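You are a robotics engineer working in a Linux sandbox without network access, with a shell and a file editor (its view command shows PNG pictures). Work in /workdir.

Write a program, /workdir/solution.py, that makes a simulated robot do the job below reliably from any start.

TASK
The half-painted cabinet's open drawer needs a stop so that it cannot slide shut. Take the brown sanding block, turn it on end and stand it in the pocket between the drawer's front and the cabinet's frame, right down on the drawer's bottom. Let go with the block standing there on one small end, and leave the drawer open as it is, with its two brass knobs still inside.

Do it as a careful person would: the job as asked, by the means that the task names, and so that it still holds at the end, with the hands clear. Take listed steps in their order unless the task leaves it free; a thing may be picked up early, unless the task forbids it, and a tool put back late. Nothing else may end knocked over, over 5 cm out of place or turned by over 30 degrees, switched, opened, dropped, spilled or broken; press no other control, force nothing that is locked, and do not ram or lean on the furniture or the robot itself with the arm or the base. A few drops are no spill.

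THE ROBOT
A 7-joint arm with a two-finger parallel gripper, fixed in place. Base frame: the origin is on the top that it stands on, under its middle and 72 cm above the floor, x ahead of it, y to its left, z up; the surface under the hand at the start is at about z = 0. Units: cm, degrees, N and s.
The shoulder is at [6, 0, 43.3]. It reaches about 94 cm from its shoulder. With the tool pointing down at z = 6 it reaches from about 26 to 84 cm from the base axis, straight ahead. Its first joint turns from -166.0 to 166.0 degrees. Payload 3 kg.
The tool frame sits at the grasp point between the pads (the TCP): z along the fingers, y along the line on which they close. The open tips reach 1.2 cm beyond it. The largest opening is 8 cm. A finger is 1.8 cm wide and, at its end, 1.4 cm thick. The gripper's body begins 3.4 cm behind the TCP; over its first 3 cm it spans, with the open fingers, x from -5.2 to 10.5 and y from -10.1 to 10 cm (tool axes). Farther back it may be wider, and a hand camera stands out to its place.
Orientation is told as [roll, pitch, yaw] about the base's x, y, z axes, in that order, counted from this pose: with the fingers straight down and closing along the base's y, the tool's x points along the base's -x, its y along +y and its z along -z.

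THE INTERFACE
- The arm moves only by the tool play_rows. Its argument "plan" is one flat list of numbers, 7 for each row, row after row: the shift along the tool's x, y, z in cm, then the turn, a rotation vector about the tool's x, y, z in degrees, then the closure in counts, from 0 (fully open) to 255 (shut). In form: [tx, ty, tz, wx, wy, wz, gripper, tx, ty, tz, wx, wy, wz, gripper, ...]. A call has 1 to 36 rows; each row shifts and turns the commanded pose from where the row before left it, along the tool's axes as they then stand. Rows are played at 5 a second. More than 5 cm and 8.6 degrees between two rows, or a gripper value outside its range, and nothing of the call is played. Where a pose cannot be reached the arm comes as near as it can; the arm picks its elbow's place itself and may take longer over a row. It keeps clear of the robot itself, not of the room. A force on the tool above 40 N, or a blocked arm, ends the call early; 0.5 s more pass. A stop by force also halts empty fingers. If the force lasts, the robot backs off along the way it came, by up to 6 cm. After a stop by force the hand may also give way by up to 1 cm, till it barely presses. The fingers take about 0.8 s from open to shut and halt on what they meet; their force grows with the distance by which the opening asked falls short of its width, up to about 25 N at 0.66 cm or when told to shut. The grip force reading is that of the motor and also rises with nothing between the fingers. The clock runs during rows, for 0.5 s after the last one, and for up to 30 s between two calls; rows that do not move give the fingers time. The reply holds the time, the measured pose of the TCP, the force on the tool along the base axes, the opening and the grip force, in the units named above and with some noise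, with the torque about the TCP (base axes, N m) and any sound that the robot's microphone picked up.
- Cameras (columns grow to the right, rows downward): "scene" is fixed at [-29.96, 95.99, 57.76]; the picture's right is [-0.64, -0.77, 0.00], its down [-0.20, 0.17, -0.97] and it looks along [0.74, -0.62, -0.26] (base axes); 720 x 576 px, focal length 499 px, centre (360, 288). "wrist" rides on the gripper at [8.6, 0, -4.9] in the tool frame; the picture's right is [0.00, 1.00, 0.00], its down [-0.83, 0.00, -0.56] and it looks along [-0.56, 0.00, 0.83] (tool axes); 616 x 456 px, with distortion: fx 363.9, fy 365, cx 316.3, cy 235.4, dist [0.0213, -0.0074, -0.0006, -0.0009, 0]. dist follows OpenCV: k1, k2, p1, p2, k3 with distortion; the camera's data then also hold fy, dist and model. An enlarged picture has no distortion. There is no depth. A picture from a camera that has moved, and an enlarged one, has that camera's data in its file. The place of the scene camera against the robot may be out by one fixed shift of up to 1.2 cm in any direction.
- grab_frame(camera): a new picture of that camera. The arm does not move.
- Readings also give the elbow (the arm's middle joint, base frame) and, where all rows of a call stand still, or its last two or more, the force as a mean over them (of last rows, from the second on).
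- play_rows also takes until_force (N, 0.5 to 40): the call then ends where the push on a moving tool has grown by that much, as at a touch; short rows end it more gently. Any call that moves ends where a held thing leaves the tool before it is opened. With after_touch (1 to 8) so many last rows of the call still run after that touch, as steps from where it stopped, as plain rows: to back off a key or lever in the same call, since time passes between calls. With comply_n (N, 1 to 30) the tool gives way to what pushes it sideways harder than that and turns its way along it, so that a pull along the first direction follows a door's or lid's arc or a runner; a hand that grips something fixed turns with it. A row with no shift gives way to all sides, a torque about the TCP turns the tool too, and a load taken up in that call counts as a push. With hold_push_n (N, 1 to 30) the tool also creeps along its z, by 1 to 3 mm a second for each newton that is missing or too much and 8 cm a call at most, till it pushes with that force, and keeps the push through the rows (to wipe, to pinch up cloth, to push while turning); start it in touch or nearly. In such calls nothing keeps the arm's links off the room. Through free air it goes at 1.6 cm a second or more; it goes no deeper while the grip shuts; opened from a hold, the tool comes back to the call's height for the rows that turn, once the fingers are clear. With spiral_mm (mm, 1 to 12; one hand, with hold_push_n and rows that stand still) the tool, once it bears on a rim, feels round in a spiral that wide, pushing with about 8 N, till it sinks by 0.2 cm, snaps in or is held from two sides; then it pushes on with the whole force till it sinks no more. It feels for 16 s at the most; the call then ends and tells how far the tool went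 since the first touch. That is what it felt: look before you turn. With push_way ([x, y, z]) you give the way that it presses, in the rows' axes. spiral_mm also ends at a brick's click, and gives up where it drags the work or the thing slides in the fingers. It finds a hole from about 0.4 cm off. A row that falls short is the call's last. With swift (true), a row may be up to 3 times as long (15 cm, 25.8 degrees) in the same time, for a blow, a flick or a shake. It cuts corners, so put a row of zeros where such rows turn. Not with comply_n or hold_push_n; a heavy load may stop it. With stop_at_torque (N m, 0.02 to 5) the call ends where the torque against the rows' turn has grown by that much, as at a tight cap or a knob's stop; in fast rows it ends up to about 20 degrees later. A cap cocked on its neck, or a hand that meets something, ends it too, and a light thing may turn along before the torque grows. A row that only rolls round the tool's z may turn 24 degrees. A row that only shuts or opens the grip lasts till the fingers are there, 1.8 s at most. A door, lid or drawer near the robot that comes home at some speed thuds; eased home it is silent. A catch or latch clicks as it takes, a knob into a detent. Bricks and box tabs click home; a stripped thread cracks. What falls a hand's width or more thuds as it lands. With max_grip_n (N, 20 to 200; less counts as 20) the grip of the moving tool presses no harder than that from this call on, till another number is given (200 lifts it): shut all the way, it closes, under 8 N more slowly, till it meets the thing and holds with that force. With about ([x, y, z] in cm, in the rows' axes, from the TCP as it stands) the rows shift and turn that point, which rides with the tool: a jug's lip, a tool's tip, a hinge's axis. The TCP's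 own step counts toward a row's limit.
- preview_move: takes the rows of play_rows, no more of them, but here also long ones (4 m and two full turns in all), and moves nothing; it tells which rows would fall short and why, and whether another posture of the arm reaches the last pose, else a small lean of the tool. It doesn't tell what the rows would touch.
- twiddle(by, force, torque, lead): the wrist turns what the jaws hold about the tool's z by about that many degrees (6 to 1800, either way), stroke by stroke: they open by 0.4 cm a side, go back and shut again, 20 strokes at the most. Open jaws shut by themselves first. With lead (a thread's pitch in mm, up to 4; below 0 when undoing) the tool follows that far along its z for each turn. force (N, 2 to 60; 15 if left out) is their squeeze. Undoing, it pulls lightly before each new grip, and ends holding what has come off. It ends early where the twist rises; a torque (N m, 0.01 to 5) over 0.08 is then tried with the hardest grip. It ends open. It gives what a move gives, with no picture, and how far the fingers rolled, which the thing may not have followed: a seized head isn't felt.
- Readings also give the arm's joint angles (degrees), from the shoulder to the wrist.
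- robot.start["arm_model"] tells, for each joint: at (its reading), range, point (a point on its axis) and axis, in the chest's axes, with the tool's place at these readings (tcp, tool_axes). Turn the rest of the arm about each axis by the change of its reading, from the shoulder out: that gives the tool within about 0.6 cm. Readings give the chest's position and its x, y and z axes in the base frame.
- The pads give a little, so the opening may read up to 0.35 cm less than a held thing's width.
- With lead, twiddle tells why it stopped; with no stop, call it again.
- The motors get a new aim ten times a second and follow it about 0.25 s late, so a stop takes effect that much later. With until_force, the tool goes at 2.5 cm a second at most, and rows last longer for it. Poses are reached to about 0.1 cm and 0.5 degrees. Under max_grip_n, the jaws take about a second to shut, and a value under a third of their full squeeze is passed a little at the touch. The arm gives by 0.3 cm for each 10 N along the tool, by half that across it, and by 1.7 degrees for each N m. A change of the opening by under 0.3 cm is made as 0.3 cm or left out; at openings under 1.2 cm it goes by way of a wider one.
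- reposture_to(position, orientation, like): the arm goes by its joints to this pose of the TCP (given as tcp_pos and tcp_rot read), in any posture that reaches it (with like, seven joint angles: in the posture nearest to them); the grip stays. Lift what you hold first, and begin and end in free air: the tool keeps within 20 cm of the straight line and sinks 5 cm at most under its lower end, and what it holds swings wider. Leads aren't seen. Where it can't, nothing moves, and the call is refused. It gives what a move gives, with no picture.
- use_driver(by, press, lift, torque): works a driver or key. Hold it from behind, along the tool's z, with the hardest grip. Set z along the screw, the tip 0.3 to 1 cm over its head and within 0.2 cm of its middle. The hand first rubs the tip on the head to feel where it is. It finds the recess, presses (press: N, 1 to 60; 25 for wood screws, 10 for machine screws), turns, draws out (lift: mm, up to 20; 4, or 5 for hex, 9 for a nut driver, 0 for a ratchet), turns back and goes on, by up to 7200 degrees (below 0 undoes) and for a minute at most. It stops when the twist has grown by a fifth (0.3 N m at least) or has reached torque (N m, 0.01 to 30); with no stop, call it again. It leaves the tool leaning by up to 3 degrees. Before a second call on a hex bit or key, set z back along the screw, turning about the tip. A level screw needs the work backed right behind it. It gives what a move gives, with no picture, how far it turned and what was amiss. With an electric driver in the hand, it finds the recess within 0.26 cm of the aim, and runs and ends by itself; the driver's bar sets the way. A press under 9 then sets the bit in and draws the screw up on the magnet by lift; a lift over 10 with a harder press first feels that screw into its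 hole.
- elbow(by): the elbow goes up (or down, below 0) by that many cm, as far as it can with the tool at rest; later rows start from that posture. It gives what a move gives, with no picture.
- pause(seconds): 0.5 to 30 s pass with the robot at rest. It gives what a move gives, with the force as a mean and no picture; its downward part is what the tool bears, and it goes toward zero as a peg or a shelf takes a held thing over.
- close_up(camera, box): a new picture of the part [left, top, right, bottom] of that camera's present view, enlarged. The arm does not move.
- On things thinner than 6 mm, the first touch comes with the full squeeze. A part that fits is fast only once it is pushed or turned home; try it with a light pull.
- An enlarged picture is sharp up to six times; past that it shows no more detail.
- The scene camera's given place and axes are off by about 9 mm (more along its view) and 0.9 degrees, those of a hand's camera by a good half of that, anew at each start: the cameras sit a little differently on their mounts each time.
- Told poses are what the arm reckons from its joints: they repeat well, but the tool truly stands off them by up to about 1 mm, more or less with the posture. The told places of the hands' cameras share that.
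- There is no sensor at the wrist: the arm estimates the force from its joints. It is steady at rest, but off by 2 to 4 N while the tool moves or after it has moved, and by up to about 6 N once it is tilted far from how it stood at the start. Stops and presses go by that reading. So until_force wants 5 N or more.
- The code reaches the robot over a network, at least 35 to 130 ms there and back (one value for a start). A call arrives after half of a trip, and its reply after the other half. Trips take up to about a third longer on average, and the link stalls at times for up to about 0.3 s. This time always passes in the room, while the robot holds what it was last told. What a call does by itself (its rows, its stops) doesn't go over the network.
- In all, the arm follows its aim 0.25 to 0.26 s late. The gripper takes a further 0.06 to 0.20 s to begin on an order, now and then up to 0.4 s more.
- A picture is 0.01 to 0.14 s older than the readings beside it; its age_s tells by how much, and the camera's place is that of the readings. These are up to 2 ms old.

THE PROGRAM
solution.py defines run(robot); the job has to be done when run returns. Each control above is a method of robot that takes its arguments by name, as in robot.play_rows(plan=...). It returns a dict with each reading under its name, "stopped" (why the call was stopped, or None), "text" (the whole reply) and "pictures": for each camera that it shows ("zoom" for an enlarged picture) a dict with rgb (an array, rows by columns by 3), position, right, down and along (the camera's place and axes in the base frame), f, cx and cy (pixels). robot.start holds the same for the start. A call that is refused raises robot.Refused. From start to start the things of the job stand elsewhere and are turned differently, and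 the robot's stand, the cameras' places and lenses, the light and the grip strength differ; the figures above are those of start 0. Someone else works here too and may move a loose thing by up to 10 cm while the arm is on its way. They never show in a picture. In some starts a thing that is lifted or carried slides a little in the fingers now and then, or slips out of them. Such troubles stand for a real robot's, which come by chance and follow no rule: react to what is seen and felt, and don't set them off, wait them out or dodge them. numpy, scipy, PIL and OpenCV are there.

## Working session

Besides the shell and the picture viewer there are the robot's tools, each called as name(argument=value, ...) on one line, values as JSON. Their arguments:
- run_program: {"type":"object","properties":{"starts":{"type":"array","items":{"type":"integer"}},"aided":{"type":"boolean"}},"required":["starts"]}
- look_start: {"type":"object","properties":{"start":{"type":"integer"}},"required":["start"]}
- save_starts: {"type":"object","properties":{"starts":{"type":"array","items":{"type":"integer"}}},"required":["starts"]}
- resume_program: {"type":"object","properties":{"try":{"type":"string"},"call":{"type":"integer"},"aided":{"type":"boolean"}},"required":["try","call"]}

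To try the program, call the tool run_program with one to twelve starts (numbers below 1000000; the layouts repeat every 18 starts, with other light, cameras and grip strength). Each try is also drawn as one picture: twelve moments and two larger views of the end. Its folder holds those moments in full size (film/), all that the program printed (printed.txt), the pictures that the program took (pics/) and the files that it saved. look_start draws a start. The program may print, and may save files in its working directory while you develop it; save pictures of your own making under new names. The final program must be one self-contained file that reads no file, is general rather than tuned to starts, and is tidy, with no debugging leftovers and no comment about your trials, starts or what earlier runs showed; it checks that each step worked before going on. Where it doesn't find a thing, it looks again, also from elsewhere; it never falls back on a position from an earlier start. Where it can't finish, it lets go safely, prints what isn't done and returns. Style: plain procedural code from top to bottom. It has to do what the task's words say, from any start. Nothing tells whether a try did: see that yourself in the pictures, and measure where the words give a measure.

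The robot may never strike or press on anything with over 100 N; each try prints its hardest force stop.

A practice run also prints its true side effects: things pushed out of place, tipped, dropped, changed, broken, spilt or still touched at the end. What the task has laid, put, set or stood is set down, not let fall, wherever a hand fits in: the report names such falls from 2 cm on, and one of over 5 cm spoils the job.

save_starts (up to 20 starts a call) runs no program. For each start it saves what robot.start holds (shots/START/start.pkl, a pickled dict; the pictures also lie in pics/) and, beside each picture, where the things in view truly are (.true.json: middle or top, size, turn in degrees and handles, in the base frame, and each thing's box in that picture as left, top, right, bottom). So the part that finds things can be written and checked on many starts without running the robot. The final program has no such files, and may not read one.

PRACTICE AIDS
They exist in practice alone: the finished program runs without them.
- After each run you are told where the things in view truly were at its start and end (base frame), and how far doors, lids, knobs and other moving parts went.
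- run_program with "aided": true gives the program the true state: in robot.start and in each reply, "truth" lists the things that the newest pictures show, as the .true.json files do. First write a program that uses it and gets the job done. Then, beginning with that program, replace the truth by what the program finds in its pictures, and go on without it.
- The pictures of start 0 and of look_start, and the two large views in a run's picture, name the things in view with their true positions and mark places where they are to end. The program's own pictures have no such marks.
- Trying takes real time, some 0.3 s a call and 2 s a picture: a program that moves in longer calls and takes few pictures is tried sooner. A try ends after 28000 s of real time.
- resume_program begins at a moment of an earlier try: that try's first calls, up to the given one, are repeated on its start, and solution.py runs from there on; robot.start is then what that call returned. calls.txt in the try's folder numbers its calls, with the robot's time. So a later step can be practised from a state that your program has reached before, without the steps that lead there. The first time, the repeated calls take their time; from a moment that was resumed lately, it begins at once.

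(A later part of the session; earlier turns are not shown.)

View /workdir/pics/m_scene0.png

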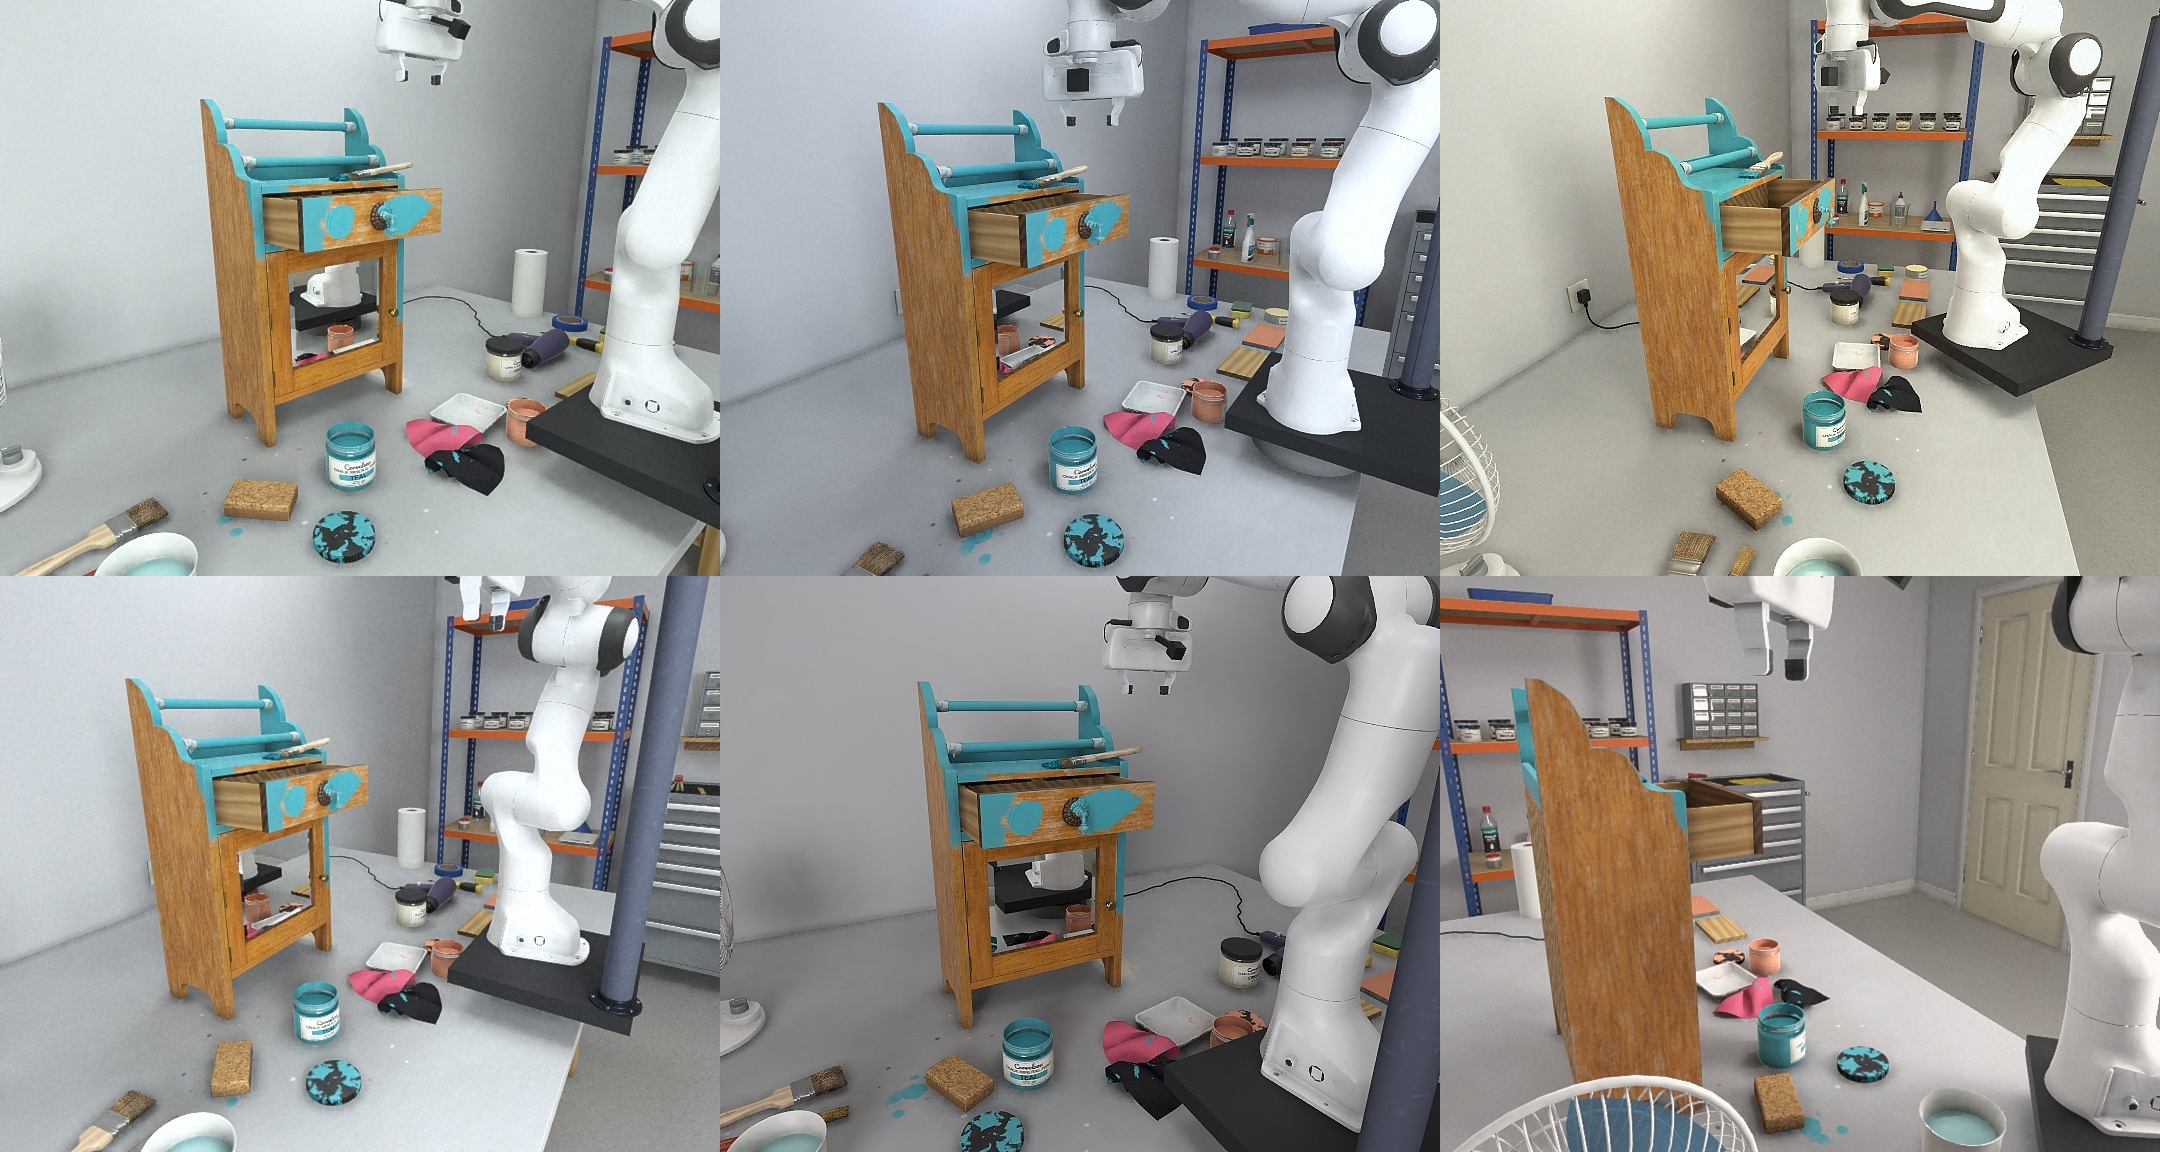

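View /workdir/pics/m_scene1.png

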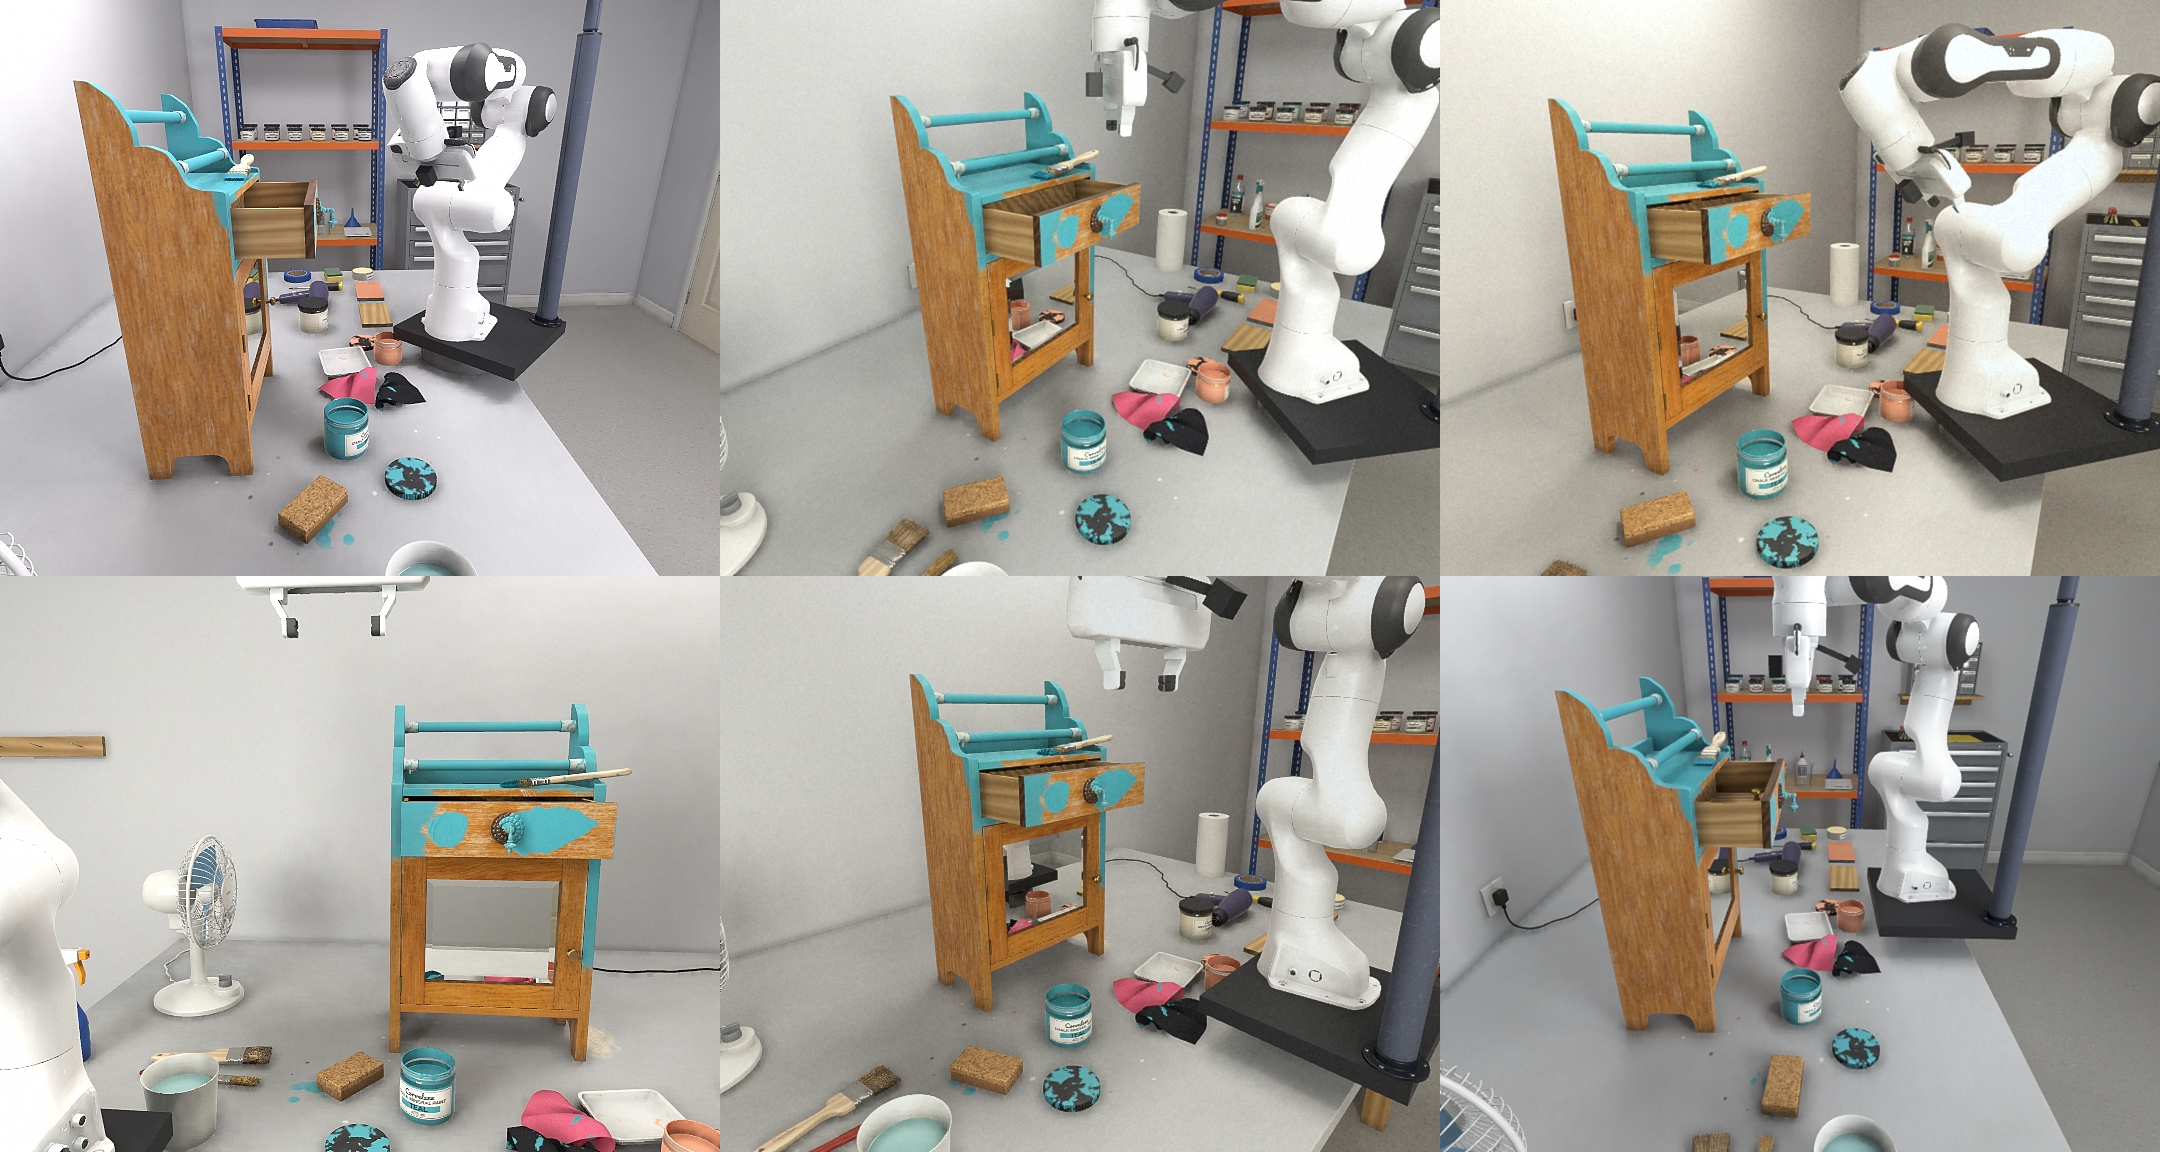

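View /workdir/pics/m_scene2.png

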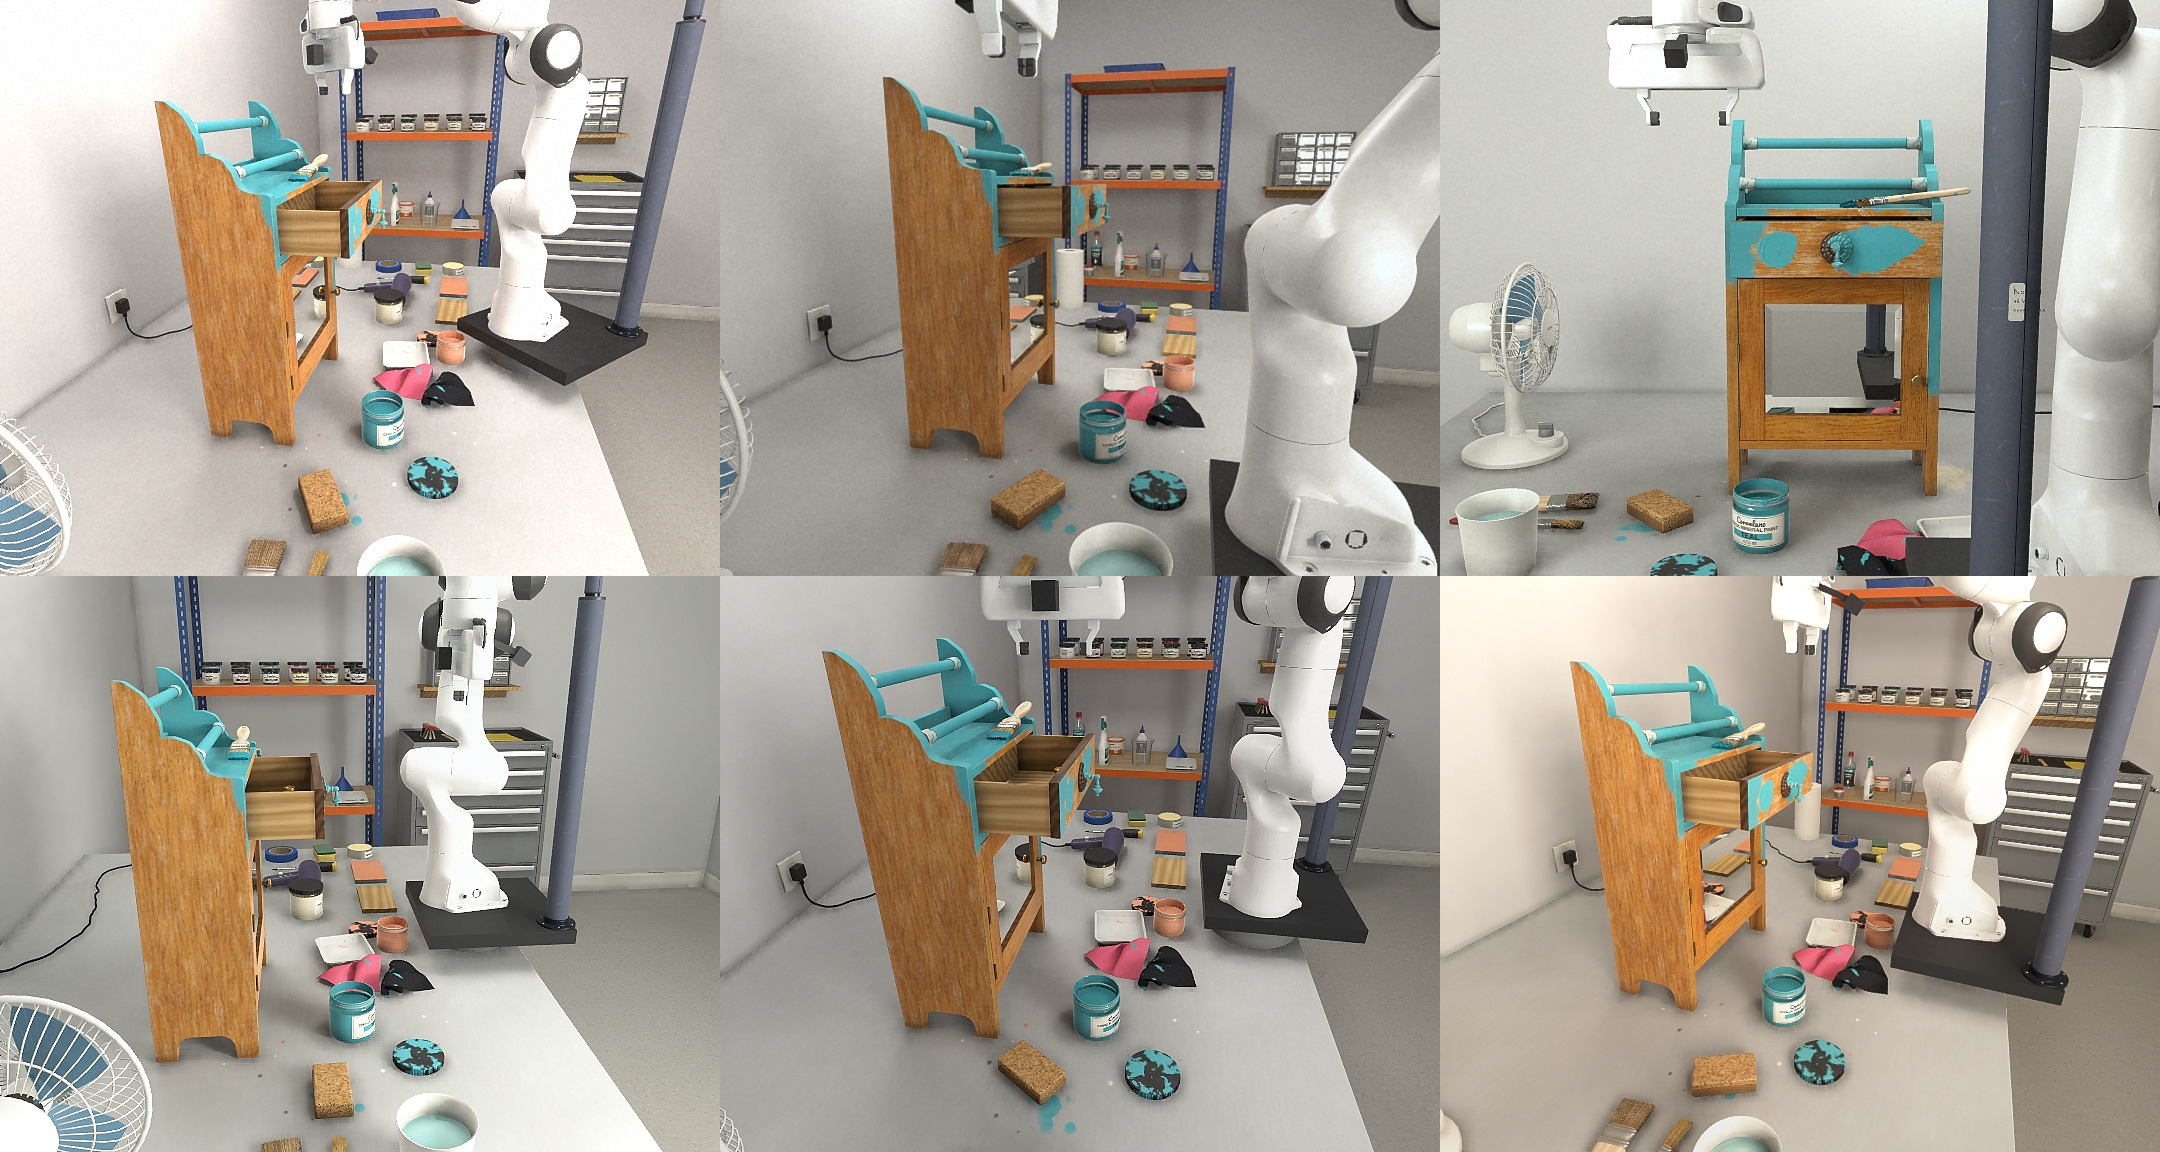

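```bash
cd /workdir; python3 -c "
from PIL import Image
w,h=308,228
M=Image.new('RGB',(w*6,h*3))
for i in range(18):
    M.paste(Image.open(f'shots/{i}/pics/000_wrist.png').resize((w,h)),((i%6)*w,(i//6)*h))
M.save('pics/m_wrist.png')
"
```

```text
(no output)
```

View /workdir/pics/m_wrist.png

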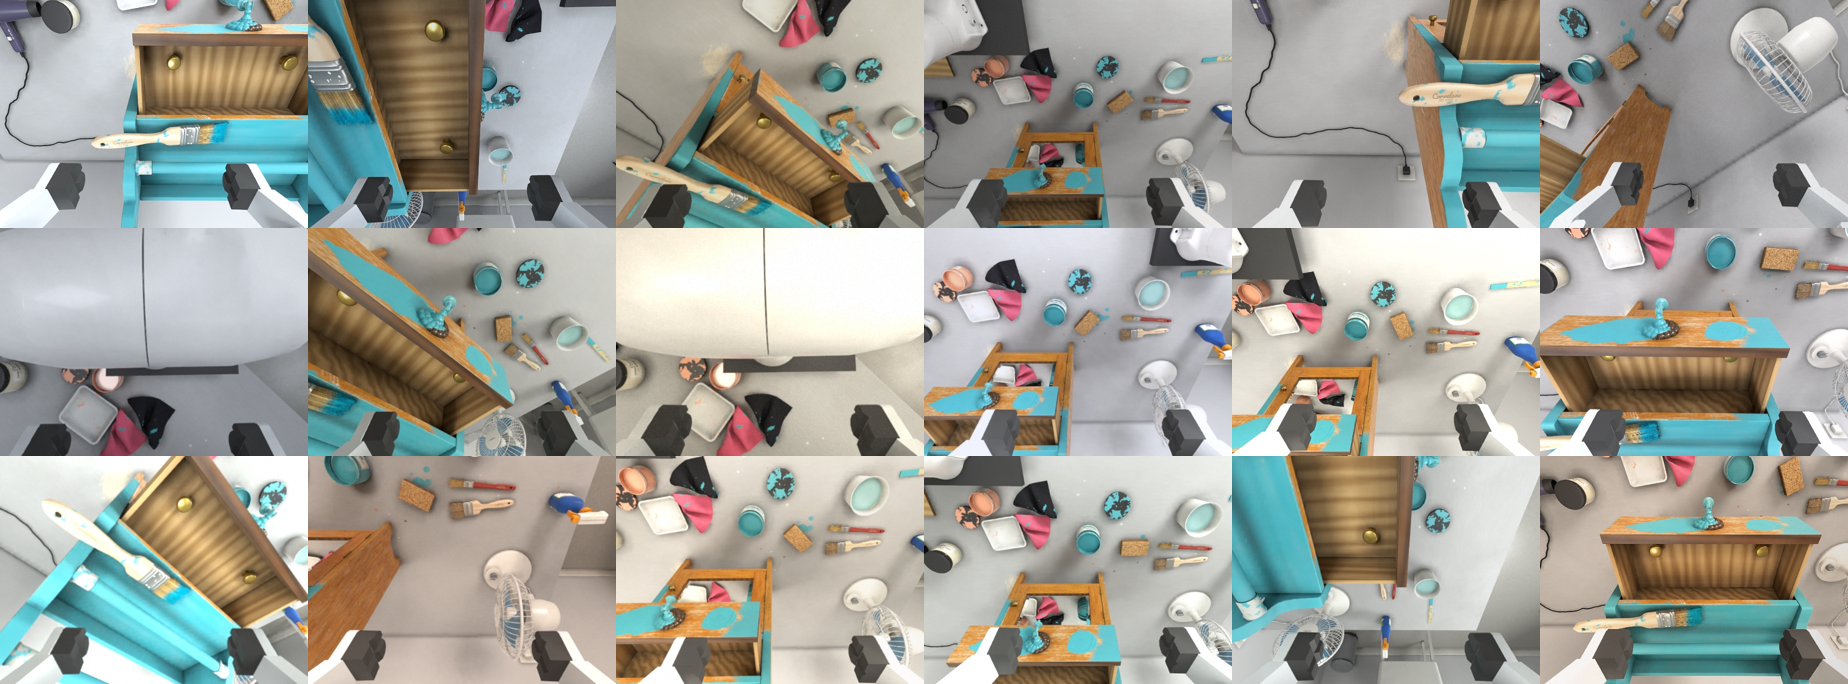

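```bash
cd /workdir; mkdir -p dev; cat > dev/common.py <<'E'
import json,pickle,numpy as np,cv2
from scipy.spatial.transform import Rotation as Rot
def load(s):
    return pickle.load(open(f'/workdir/shots/{s}/start.pkl','rb'))
def truth(s):
    out={}
    for c in('scene','wrist'):
        for t in json.load(open(f'/workdir/shots/{s}/pics/000_{c}.true.json'))['things']:
            out[t['name']]=t
    return out
def cab_from_truth(T):
    if 'brass drop pull' not in T: return None
    p=T['brass drop pull']; left=np.array(p['axis'][:2]); left/=np.linalg.norm(left)
    back=np.array([left[1],-left[0]])
    o=np.array(p['centre'][:2])+16.0*back+0.1*left
    return np.array([o[0],o[1],np.arctan2(back[1],back[0])])
def proj(cam,P):
    d=np.asarray(P,float)-cam['position']
    z=d@cam['along']; x=d@cam['right']/z; y=d@cam['down']/z
    if 'dist' in cam:
        k1,k2,p1,p2,k3=cam['dist']; r2=np.minimum(x*x+y*y,2); g=1+k1*r2+k2*r2*r2+k3*r2**3
        x,y=x*g+2*p1*x*y+p2*(r2+2*x*x),y*g+p1*(r2+2*y*y)+2*p2*x*y
    return np.stack([cam['cx']+cam['f']*x,cam['cy']+cam.get('fy',cam['f'])*y],-1)
E
cat > dev/k1.py <<'E'
from common import *
np.set_printoptions(precision=3,suppress=True,linewidth=200)
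DH=[(0,0,0),(0,0,-90),(0,31.6,90),(8.25,0,90),(-8.25,38.4,-90),(0,0,90),(8.8,0,90)]
def fk(q,L=20.7):
    q=np.radians([q[0],q[1],q[2],-q[3],q[4],180-q[5],q[6]])
    T=np.eye(4);T[:3,3]=[6,0,43.3]
    for (a,d,al),t in zip(DH,q):
        al=np.radians(al);c,s=np.cos(t),np.sin(t);ca,sa=np.cos(al),np.sin(al)
        T=T@np.array([[c,-s,0,a],[s*ca,c*ca,-sa,-d*sa],[s*sa,c*sa,ca,d*ca],[0,0,0,1]])
    return T@np.array([[-1,0,0,0],[0,-1,0,0],[0,0,1,L],[0,0,0,1]])
R0=np.diag([-1.,1,-1])
for s in range(18):
    d=load(s);T=fk(d['arm_model']['at'])
    R=Rot.from_euler('xyz',d['tcp_rot'],degrees=True).as_matrix()@R0
    w=d['pictures']['wrist']
    print(s,T[:3,3]-d['tcp_pos'],np.degrees(Rot.from_matrix(T[:3,:3].T@R).as_rotvec()),d['arm_model']['point'][0], R.T@(w['position']-d['tcp_pos']),R.T@w['along'],R.T@w['right'],w['f'],w['rgb'].shape, 'dist' in d['pictures']['scene'])
E
cd dev; python3 k1.py
cat > wire.py <<'E'
from common import *
import sys
def boxe(x0,x1,y0,y1,z0,z1):
    E=[]
    for y in(y0,y1):
        for z in(z0,z1): E.append([(x0,y,z),(x1,y,z)])
    for x in(x0,x1):
        for z in(z0,z1): E.append([(x,y0,z),(x,y1,z)])
        for y in(y0,y1): E.append([(x,y,z0),(x,y,z1)])
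    return E
E=boxe(0,19,-18.85,18.85,0,52)+boxe(-13,-11.1,-16,16,41.6,50.4)+[[(19,y,52),(19,y,68.1)] for y in(-18.85,18.85)]
ims=[]
for s,c,box in((6,'scene',(40,60,400,500)),(15,'scene',(80,60,440,500)),(14,'scene',(220,80,580,520))):
    d=load(s);cam=d['pictures'][c];cab=cab_from_truth(truth(s))
    k=2
    im=cv2.resize(cam['rgb'][box[1]:box[3],box[0]:box[2]],None,fx=k,fy=k,interpolation=cv2.INTER_CUBIC)
    R=Rot.from_euler('z',cab[2]).as_matrix()
    for e in E:
        p=(proj(cam,np.array(e)@R.T+[cab[0],cab[1],0])-box[:2])*k
        cv2.line(im,tuple(p[0].astype(int)),tuple(p[1].astype(int)),(255,0,0),1)
    ims.append(im)
cv2.imwrite('../pics/w.png',np.hstack(ims)[...,::-1])
E
python3 wire.py
```

```text
0 [0.007 0.02  0.001] [0.022 0.029 0.009] [6.0, 0.0, 0.0] [ 8.59  0.   -4.95] [-0.562  0.001  0.827] [ 0.     1.    -0.001] 363.9 (456, 616, 3) False
1 [-0.014  0.008 -0.01 ] [-0.019  0.022  0.006] [6.0, 0.0, 0.0] [ 8.62 -0.03 -4.96] [-0.563 -0.     0.826] [-0.  1.  0.] 363.9 (456, 616, 3) False
2 [ 0.007 -0.008  0.007] [0.028 0.054 0.006] [6.0, 0.0, 0.0] [ 8.599  0.02  -4.945] [-0.564 -0.002  0.826] [-0.     1.     0.002] 363.9 (456, 616, 3) False
3 [-0.001 -0.002  0.01 ] [ 0.019  0.014 -0.028] [6.0, 0.0, 0.0] [ 8.59 -0.01 -4.96] [-0.562 -0.     0.827] [-0.001  1.    -0.   ] 363.9 (456, 616, 3) False
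4 [-0.002  0.01   0.01 ] [-0.004 -0.01  -0.011] [6.0, 0.0, 0.0] [ 8.61  0.02 -5.01] [-0.562 -0.001  0.827] [-0.001  1.     0.001] 363.9 (456, 616, 3) False
5 [ 0.011 -0.006  0.001] [ 0.029  0.025 -0.064] [6.0, 0.0, 0.0] [ 8.61  -0.015 -4.99 ] [-0.561  0.     0.828] [-0.001  1.    -0.001] 363.9 (456, 616, 3) False
6 [ 0.004  0.013 -0.015] [-0.008 -0.012  0.017] [6.0, 0.0, 0.0] [ 8.613 -0.008 -4.922] [-0.563  0.001  0.827] [ 0.001  1.    -0.001] 363.9 (456, 616, 3) False
7 [-0.001  0.013  0.002] [ 0.025  0.009 -0.063] [6.0, 0.0, 0.0] [ 8.56  -0.004 -4.97 ] [-0.564 -0.     0.826] [-0.001  1.    -0.001] 363.9 (456, 616, 3) False
8 [ 0.003  0.008 -0.   ] [-0.015  0.018 -0.026] [6.0, 0.0, 0.0] [ 8.629  0.012 -4.973] [-0.563 -0.001  0.827] [-0.001  1.     0.   ] 363.9 (456, 616, 3) False
9 [-0.006 -0.007 -0.013] [ 0.045 -0.029  0.028] [6.0, 0.0, 0.0] [ 8.58  -0.029 -4.95 ] [-0.561 -0.001  0.828] [-0.001  1.     0.001] 363.9 (456, 616, 3) False
10 [-0.015  0.015  0.002] [ 0.005 -0.03   0.006] [6.0, 0.0, 0.0] [ 8.61  -0.009 -4.94 ] [-0.562  0.002  0.827] [ 0.002  1.    -0.001] 363.9 (456, 616, 3) False
11 [-0.003  0.005  0.005] [-0.035 -0.006  0.008] [6.0, 0.0, 0.0] [ 8.63  0.02 -4.96] [-0.563 -0.001  0.826] [-0.     1.     0.001] 363.9 (456, 616, 3) False
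12 [-0.019 -0.018 -0.014] [-0.008 -0.029 -0.049] [6.0, 0.0, 0.0] [ 8.63  0.   -4.93] [-0.562 -0.     0.827] [-0.001  1.    -0.   ] 363.9 (456, 616, 3) False
13 [ 0.018  0.029 -0.005] [ 0.018  0.033 -0.018] [6.0, 0.0, 0.0] [ 8.59   0.015 -4.95 ] [-0.563 -0.001  0.827] [-0.001  1.     0.001] 363.9 (456, 616, 3) False
14 [-0.012 -0.011  0.   ] [0.013 0.006 0.006] [6.0, 0.0, 0.0] [ 8.6  -0.02 -4.96] [-0.562  0.     0.827] [-0.  1. -0.] 363.9 (456, 616, 3) False
15 [ 0.004  0.008 -0.009] [-0.019 -0.013 -0.022] [6.0, 0.0, 0.0] [ 8.59  0.06 -4.96] [-0.561  0.     0.828] [0. 1. 0.] 363.9 (456, 616, 3) False
16 [0.002 0.    0.008] [-0.043  0.04  -0.029] [6.0, 0.0, 0.0] [ 8.62  -0.001 -4.98 ] [-0.562 -0.001  0.827] [0.    1.    0.001] 363.9 (456, 616, 3) False
17 [-0.018  0.013 -0.014] [-0.039 -0.009  0.008] [6.0, 0.0, 0.0] [ 8.591  0.024 -4.955] [-0.562 -0.001  0.827] [-0.001  1.     0.001] 363.9 (456, 616, 3) False
```

View /workdir/pics/w.png

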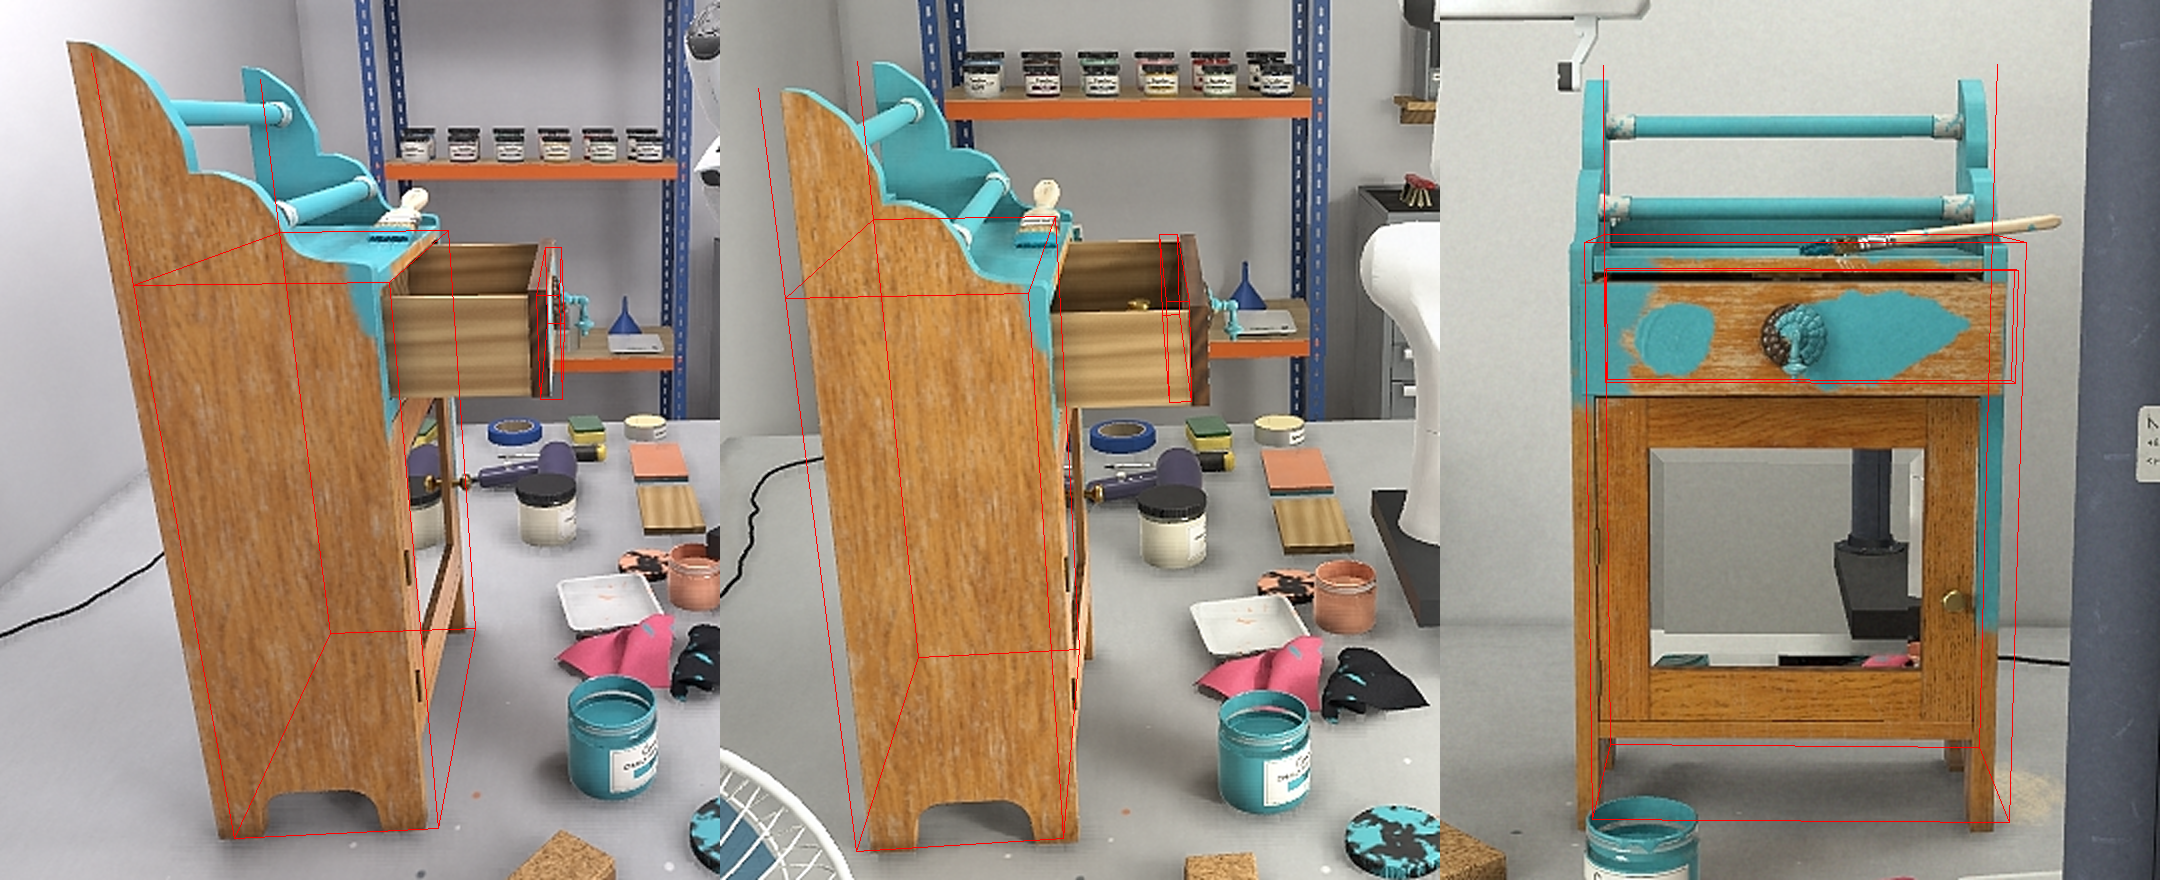

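```bash
cd /workdir; cat > dev/prof.py <<'E'
from common import *
d=load(6);cam=d['pictures']['scene'];cab=cab_from_truth(truth(6))
R=Rot.from_euler('z',cab[2]).as_matrix()
pts=[(67,41),(85,42),(120,58),(150,88),(178,135),(189,174),(215,173),(245,190),(275,228),(300,255),(330,265),(365,270),(374,285),(427,832),(383,832),(378,805),(350,793),(290,793),(268,808),(265,838),(219,838)]
for u,v in pts:
    u=(u+13)/2+40;v=(v+3)/2+60
    r=cam['along']+cam['right']*(u-cam['cx'])/cam['f']+cam['down']*(v-cam['cy'])/cam['f']
    o=R.T@(cam['position']-[cab[0],cab[1],0]);r=R.T@r
    t=(18.85-o[1])/r[1];print((o+t*r)[[0,2]].round(1),end=' ')
E
cd dev; python3 prof.py; cd ..
cat > solution.py <<'E'
import numpy as np, pickle
from scipy.spatial.transform import Rotation as Rot
R0=np.diag([-1.,1,-1])
def rot(r): return Rot.from_euler('xyz',r,degrees=True).as_matrix()@R0
def rpy(R): return Rot.from_matrix(R@R0).as_euler('xyz',degrees=True).tolist()
def run(robot):
    last=[robot.start]; pics=[]
    def show(tag,r):
        last[0]=r; print(tag,r['text'].replace('\n',' | '),list(r.get('pictures',{})))
    def line(p,R,grip=0):
        p0=np.array(last[0]['tcp_pos']);Ra=rot(last[0]['tcp_rot'])
        w=Rot.from_matrix(Ra.T@R).as_rotvec(degrees=True);d=np.array(p)-p0
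        n=int(max(np.linalg.norm(d)/4,np.linalg.norm(w)/8))+1
        rows=[]
        for i in range(n):
            Ri=Ra@Rot.from_rotvec(w*i/n,degrees=True).as_matrix()
            rows+=[*(Ri.T@d/n),*(w/n),grip]
        print(robot.preview_move(plan=rows))
        show('line',robot.play_rows(plan=rows))
    def pic(c):
        r=robot.grab_frame(camera=c); pics.append(r); print('pic',r.keys(),r['text'][:200])
    line([40,35,72],rot([0,20,0])); pic('wrist')
    line([46,35,66],rot([0,0,0])); pic('wrist')
    show('rep',robot.reposture_to(position=[10,62,50],orientation=[0,0,50]))
    pics.append(robot.close_up(camera='scene',box=[160,0,560,320]))
    show('rep',robot.reposture_to(position=[10,62,50],orientation=[0,0,140]))
    pics.append(robot.close_up(camera='scene',box=[160,0,560,320]))
    show('rep',robot.reposture_to(position=[22,60,38],orientation=[0,20,70])); pic('wrist')
    line([16,62,38],rot([0,20,70])); pic('wrist')
    line([21,67,38],rot([0,20,70])); pic('wrist')
    line([21,60,20],rot([0,0,70])); pic('wrist')
    line([37,63,18],rot([0,0,44])); pic('wrist')
    show('elbow',robot.elbow(by=-5))
    line([21,60,20],rot([0,0,70]))
    pickle.dump(pics,open('pics.pkl','wb'))
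E
```

```text
[19.6 68.7] [18.5 68.7] [16.3 67.6] [14.6 65.7] [13.1 62.5] [12.8 59.8] [10.9 59.9] [ 9.  58.7] [ 7.1 55.9] [ 5.5 53.9] [ 3.4 53.1] [ 0.8 52.7] [ 0.2 51.6] [-0.1 -0.8] [ 4.1 -0.5] [4.2 2.6] [6.7 4.2] [12.2  4.5] [14.4  2.9] [15.1 -0.5] [19.3 -0.2] 
```

run_program(starts=[0], aided=true)

```text
start 0: the program ran to its end; ended at 18 s after 27 calls; force stops 0; side effects: none; picture: runs/002_start0/film.png
truly, at the start (base frame, cm): sanding block middle [37.3, 63.5, 1.5], turned -136.0 degrees; drawer top [46.5, 35.2, 42.4], turned -90.0 degrees; wet paint brush middle [54.6, 22.7, 53.7], turned 91.0 degrees; spare brass knob middle [45.0, 25.0, 43.7], turned -90.0 degrees; cabinet drawer middle [45.7, 35.2, 45.1], slid to 13.0 (shut 0.0, open 13.0); brass drop pull middle [36.0, 35.1, 44.4], turned to 0.0 degrees (shut 0.0, open 150.0); spare brass knob middle [45.0, 46.0, 43.7], turned -90.0 degrees
truly, at the end (base frame, cm): sanding block middle [37.3, 63.5, 1.5], turned -136.0 degrees; teal paint jar lid middle [22.5, 57.5, 0.7], turned -90.0 degrees; teal paint jar middle [34.0, 47.0, 4.4], turned -110.0 degrees; brush water tub middle [25.0, 85.0, 5.0], turned -90.0 degrees; black rag middle [22.0, 29.3, 1.4], its own corners [[24.5, 29.9, 0.1], [25.1, 35.4, 0.1], [14.3, 32.6, 0.2], [22.4, 19.5, 0.1]], 42% lying open; brass drop pull middle [36.0, 35.1, 44.4], turned to 0.0 degrees (shut 0.0, open 150.0); narrow paint brush middle [39.2, 88.2, 0.5], turned -94.0 degrees; pink rag middle [30.6, 25.2, 1.4], its own corners [[30.2, 22.6, 0.1], [24.8, 21.5, 0.1], [26.6, 32.6, 0.2], [40.4, 25.7, 0.1]], 42% lying open; mirror door middle [52.9, 35.2, 25.1], turned to 0.0 degrees (shut 0.0, open 120.0); wide paint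 brush middle [46.1, 88.2, 0.8], turned -82.0 degrees; cabinet drawer middle [45.7, 35.2, 45.1], slid to 13.0 (shut 0.0, open 13.0)
truly, parts that move: cabinet drawer slides from 0 (shut) to 130 (open) mm: 130 at the start, 130 to 130 on the way, 130 at the end; brass drop pull turns from 0 (shut) to 150 (open) degrees: 0 at the start, 0 to 0 on the way, 0 at the end; mirror door turns from 0 (shut) to 120 (open) degrees: 0 at the start, 0 to 0 on the way, 0 at the end
ame': 'sanding block', 'centre': [37.3, 63.5, 1.5], 'size': [11.0, 6.2, 3.0], 'yaw': -136.0, 'tilt': 0, 'foot_top_z': [0.0, 3.0]}, {'name': 'teal paint jar', 'centre': [34.0, 47.0, 4.4], 'size': [9.0, 9.0, 8.8], 'yaw': -110.0, 'tilt': 0, 'foot_top_z': [0.0, 8.8]}, {'name': 'teal paint jar lid', 'centre': [22.5, 57.5, 0.7], 'size': [9.4, 9.4, 1.4], 'yaw': -90.0, 'tilt': 0, 'foot_top_z': [0.0, 1.4]}, {'name': 'brush water tub', 'centre': [25.0, 85.0, 5.0], 'size': [11.6, 11.3, 10.0], 'yaw': -90.0, 'tilt': 0, 'foot_top_z': [0.0, 10.0]}, {'name': 'wide paint brush', 'centre': [46.1, 88.2, 0.8], 'size': [22.8, 5.6, 1.6], 'yaw': -82.0, 'tilt': 0, 'foot_top_z': [-0.1, 1.6]}, {'name': 'narrow paint brush', 'centre': [39.2, 88.2, 0.5], 'size': [22.8, 2.2, 1.0], 'yaw': -94.0, 'tilt': 0, 'foot_top_z': [-0.1, 1.1]}, {'name': 'mirror door', 'centre': [52.9, 35.2, 25.1], 'handles': [[50.3, 20.6, 22.0]], 'moves': 'turns', 'axis': [0.0, 0.0, -1.0], 'pivot': [51.9, 51.9, 25.0], 'now': 0.0, 'shut_open': [0.0, 120.0]}, {'name': 'brass drop pull', 'centre': [36.0, 35.1, 44.4], 'moves': 'turns', 'axis': [0.0, 1.0, 0.0], 'pivot': [36.0, 35.1, 46.5], 'now': 0.0, 'shut_open': [0.0, 150.0]}, {'name': 'cabinet drawer', 'centre': [45.7, 35.2, 45.1], 'handles': [[36.6, 35.1, 46.5]], 'moves': 'slides', 'axis': [-1.0, 0.0, 0.0], 'now':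 13.0, 'shut_open': [0.0, 13.0]}, {'name': 'black rag', 'centre': [22.0, 29.3, 1.4], 'corners': [[26.8, 35.1, 1.7], [14.3, 32.6, 0.2], [16.6, 24.5, 0.1], [22.4, 19.5, 0.1]], 'top_z': 3.7, 'own_corners': [[24.5, 29.9, 0.1], [25.1, 35.4, 0.1], [14.3, 32.6, 0.2], [22.4, 19.5, 0.1]], 'lies_open': 0.42}, {'name': 'mirrored cabinet', 'centre': [61.5, 35.2, 34.1], 'size': [37.7, 19.0, 68.1], 'yaw': -90.0, 'tilt': 0, 'foot_top_z': [0.0, 68.1]}, {'name': 'pink rag', 'centre': [30.6, 25.2, 1.4], 'corners': [[40.4, 25.7, 0.1], [34.1, 31.4, 0.1], [26.6, 32.6, 0.2], [25.2, 19.9, 1.7]], 'top_z': 3.7, 'own_corners': [[30.2, 22.6, 0.1], [24.8, 21.5, 0.1], [26.6, 32.6, 0.2], [40.4, 25.7, 0.1]], 'lies_open': 0.42}], 'pictures': {}}
line clock: 18.1 | tcp_pos: [21.07, 60.03, 20.04] | tcp_rot: [0.1, -0.1, 70.1] | ft_force: [0.7, 1.5, 0.9] | wrist_torque: [-0.04, -0.01, 0.13] | opening: 7.99 | grasp_force: 0.1 | joint angles: [127.5, 50.9, -57.2, 108.1, 54.5, 53.4, -26.8] | elbow: [-5.19, 25.89, 59.79] | joints allow a turn about the tool's z of: [150.0, -250.0] | chest position: [-0.02, -0.0, 43.31] | chest axes: [[1.0, 0.0001, 0.0], [-0.0001, 1.0, 0.0], [0.0, 0.0, 1.0]] []
```

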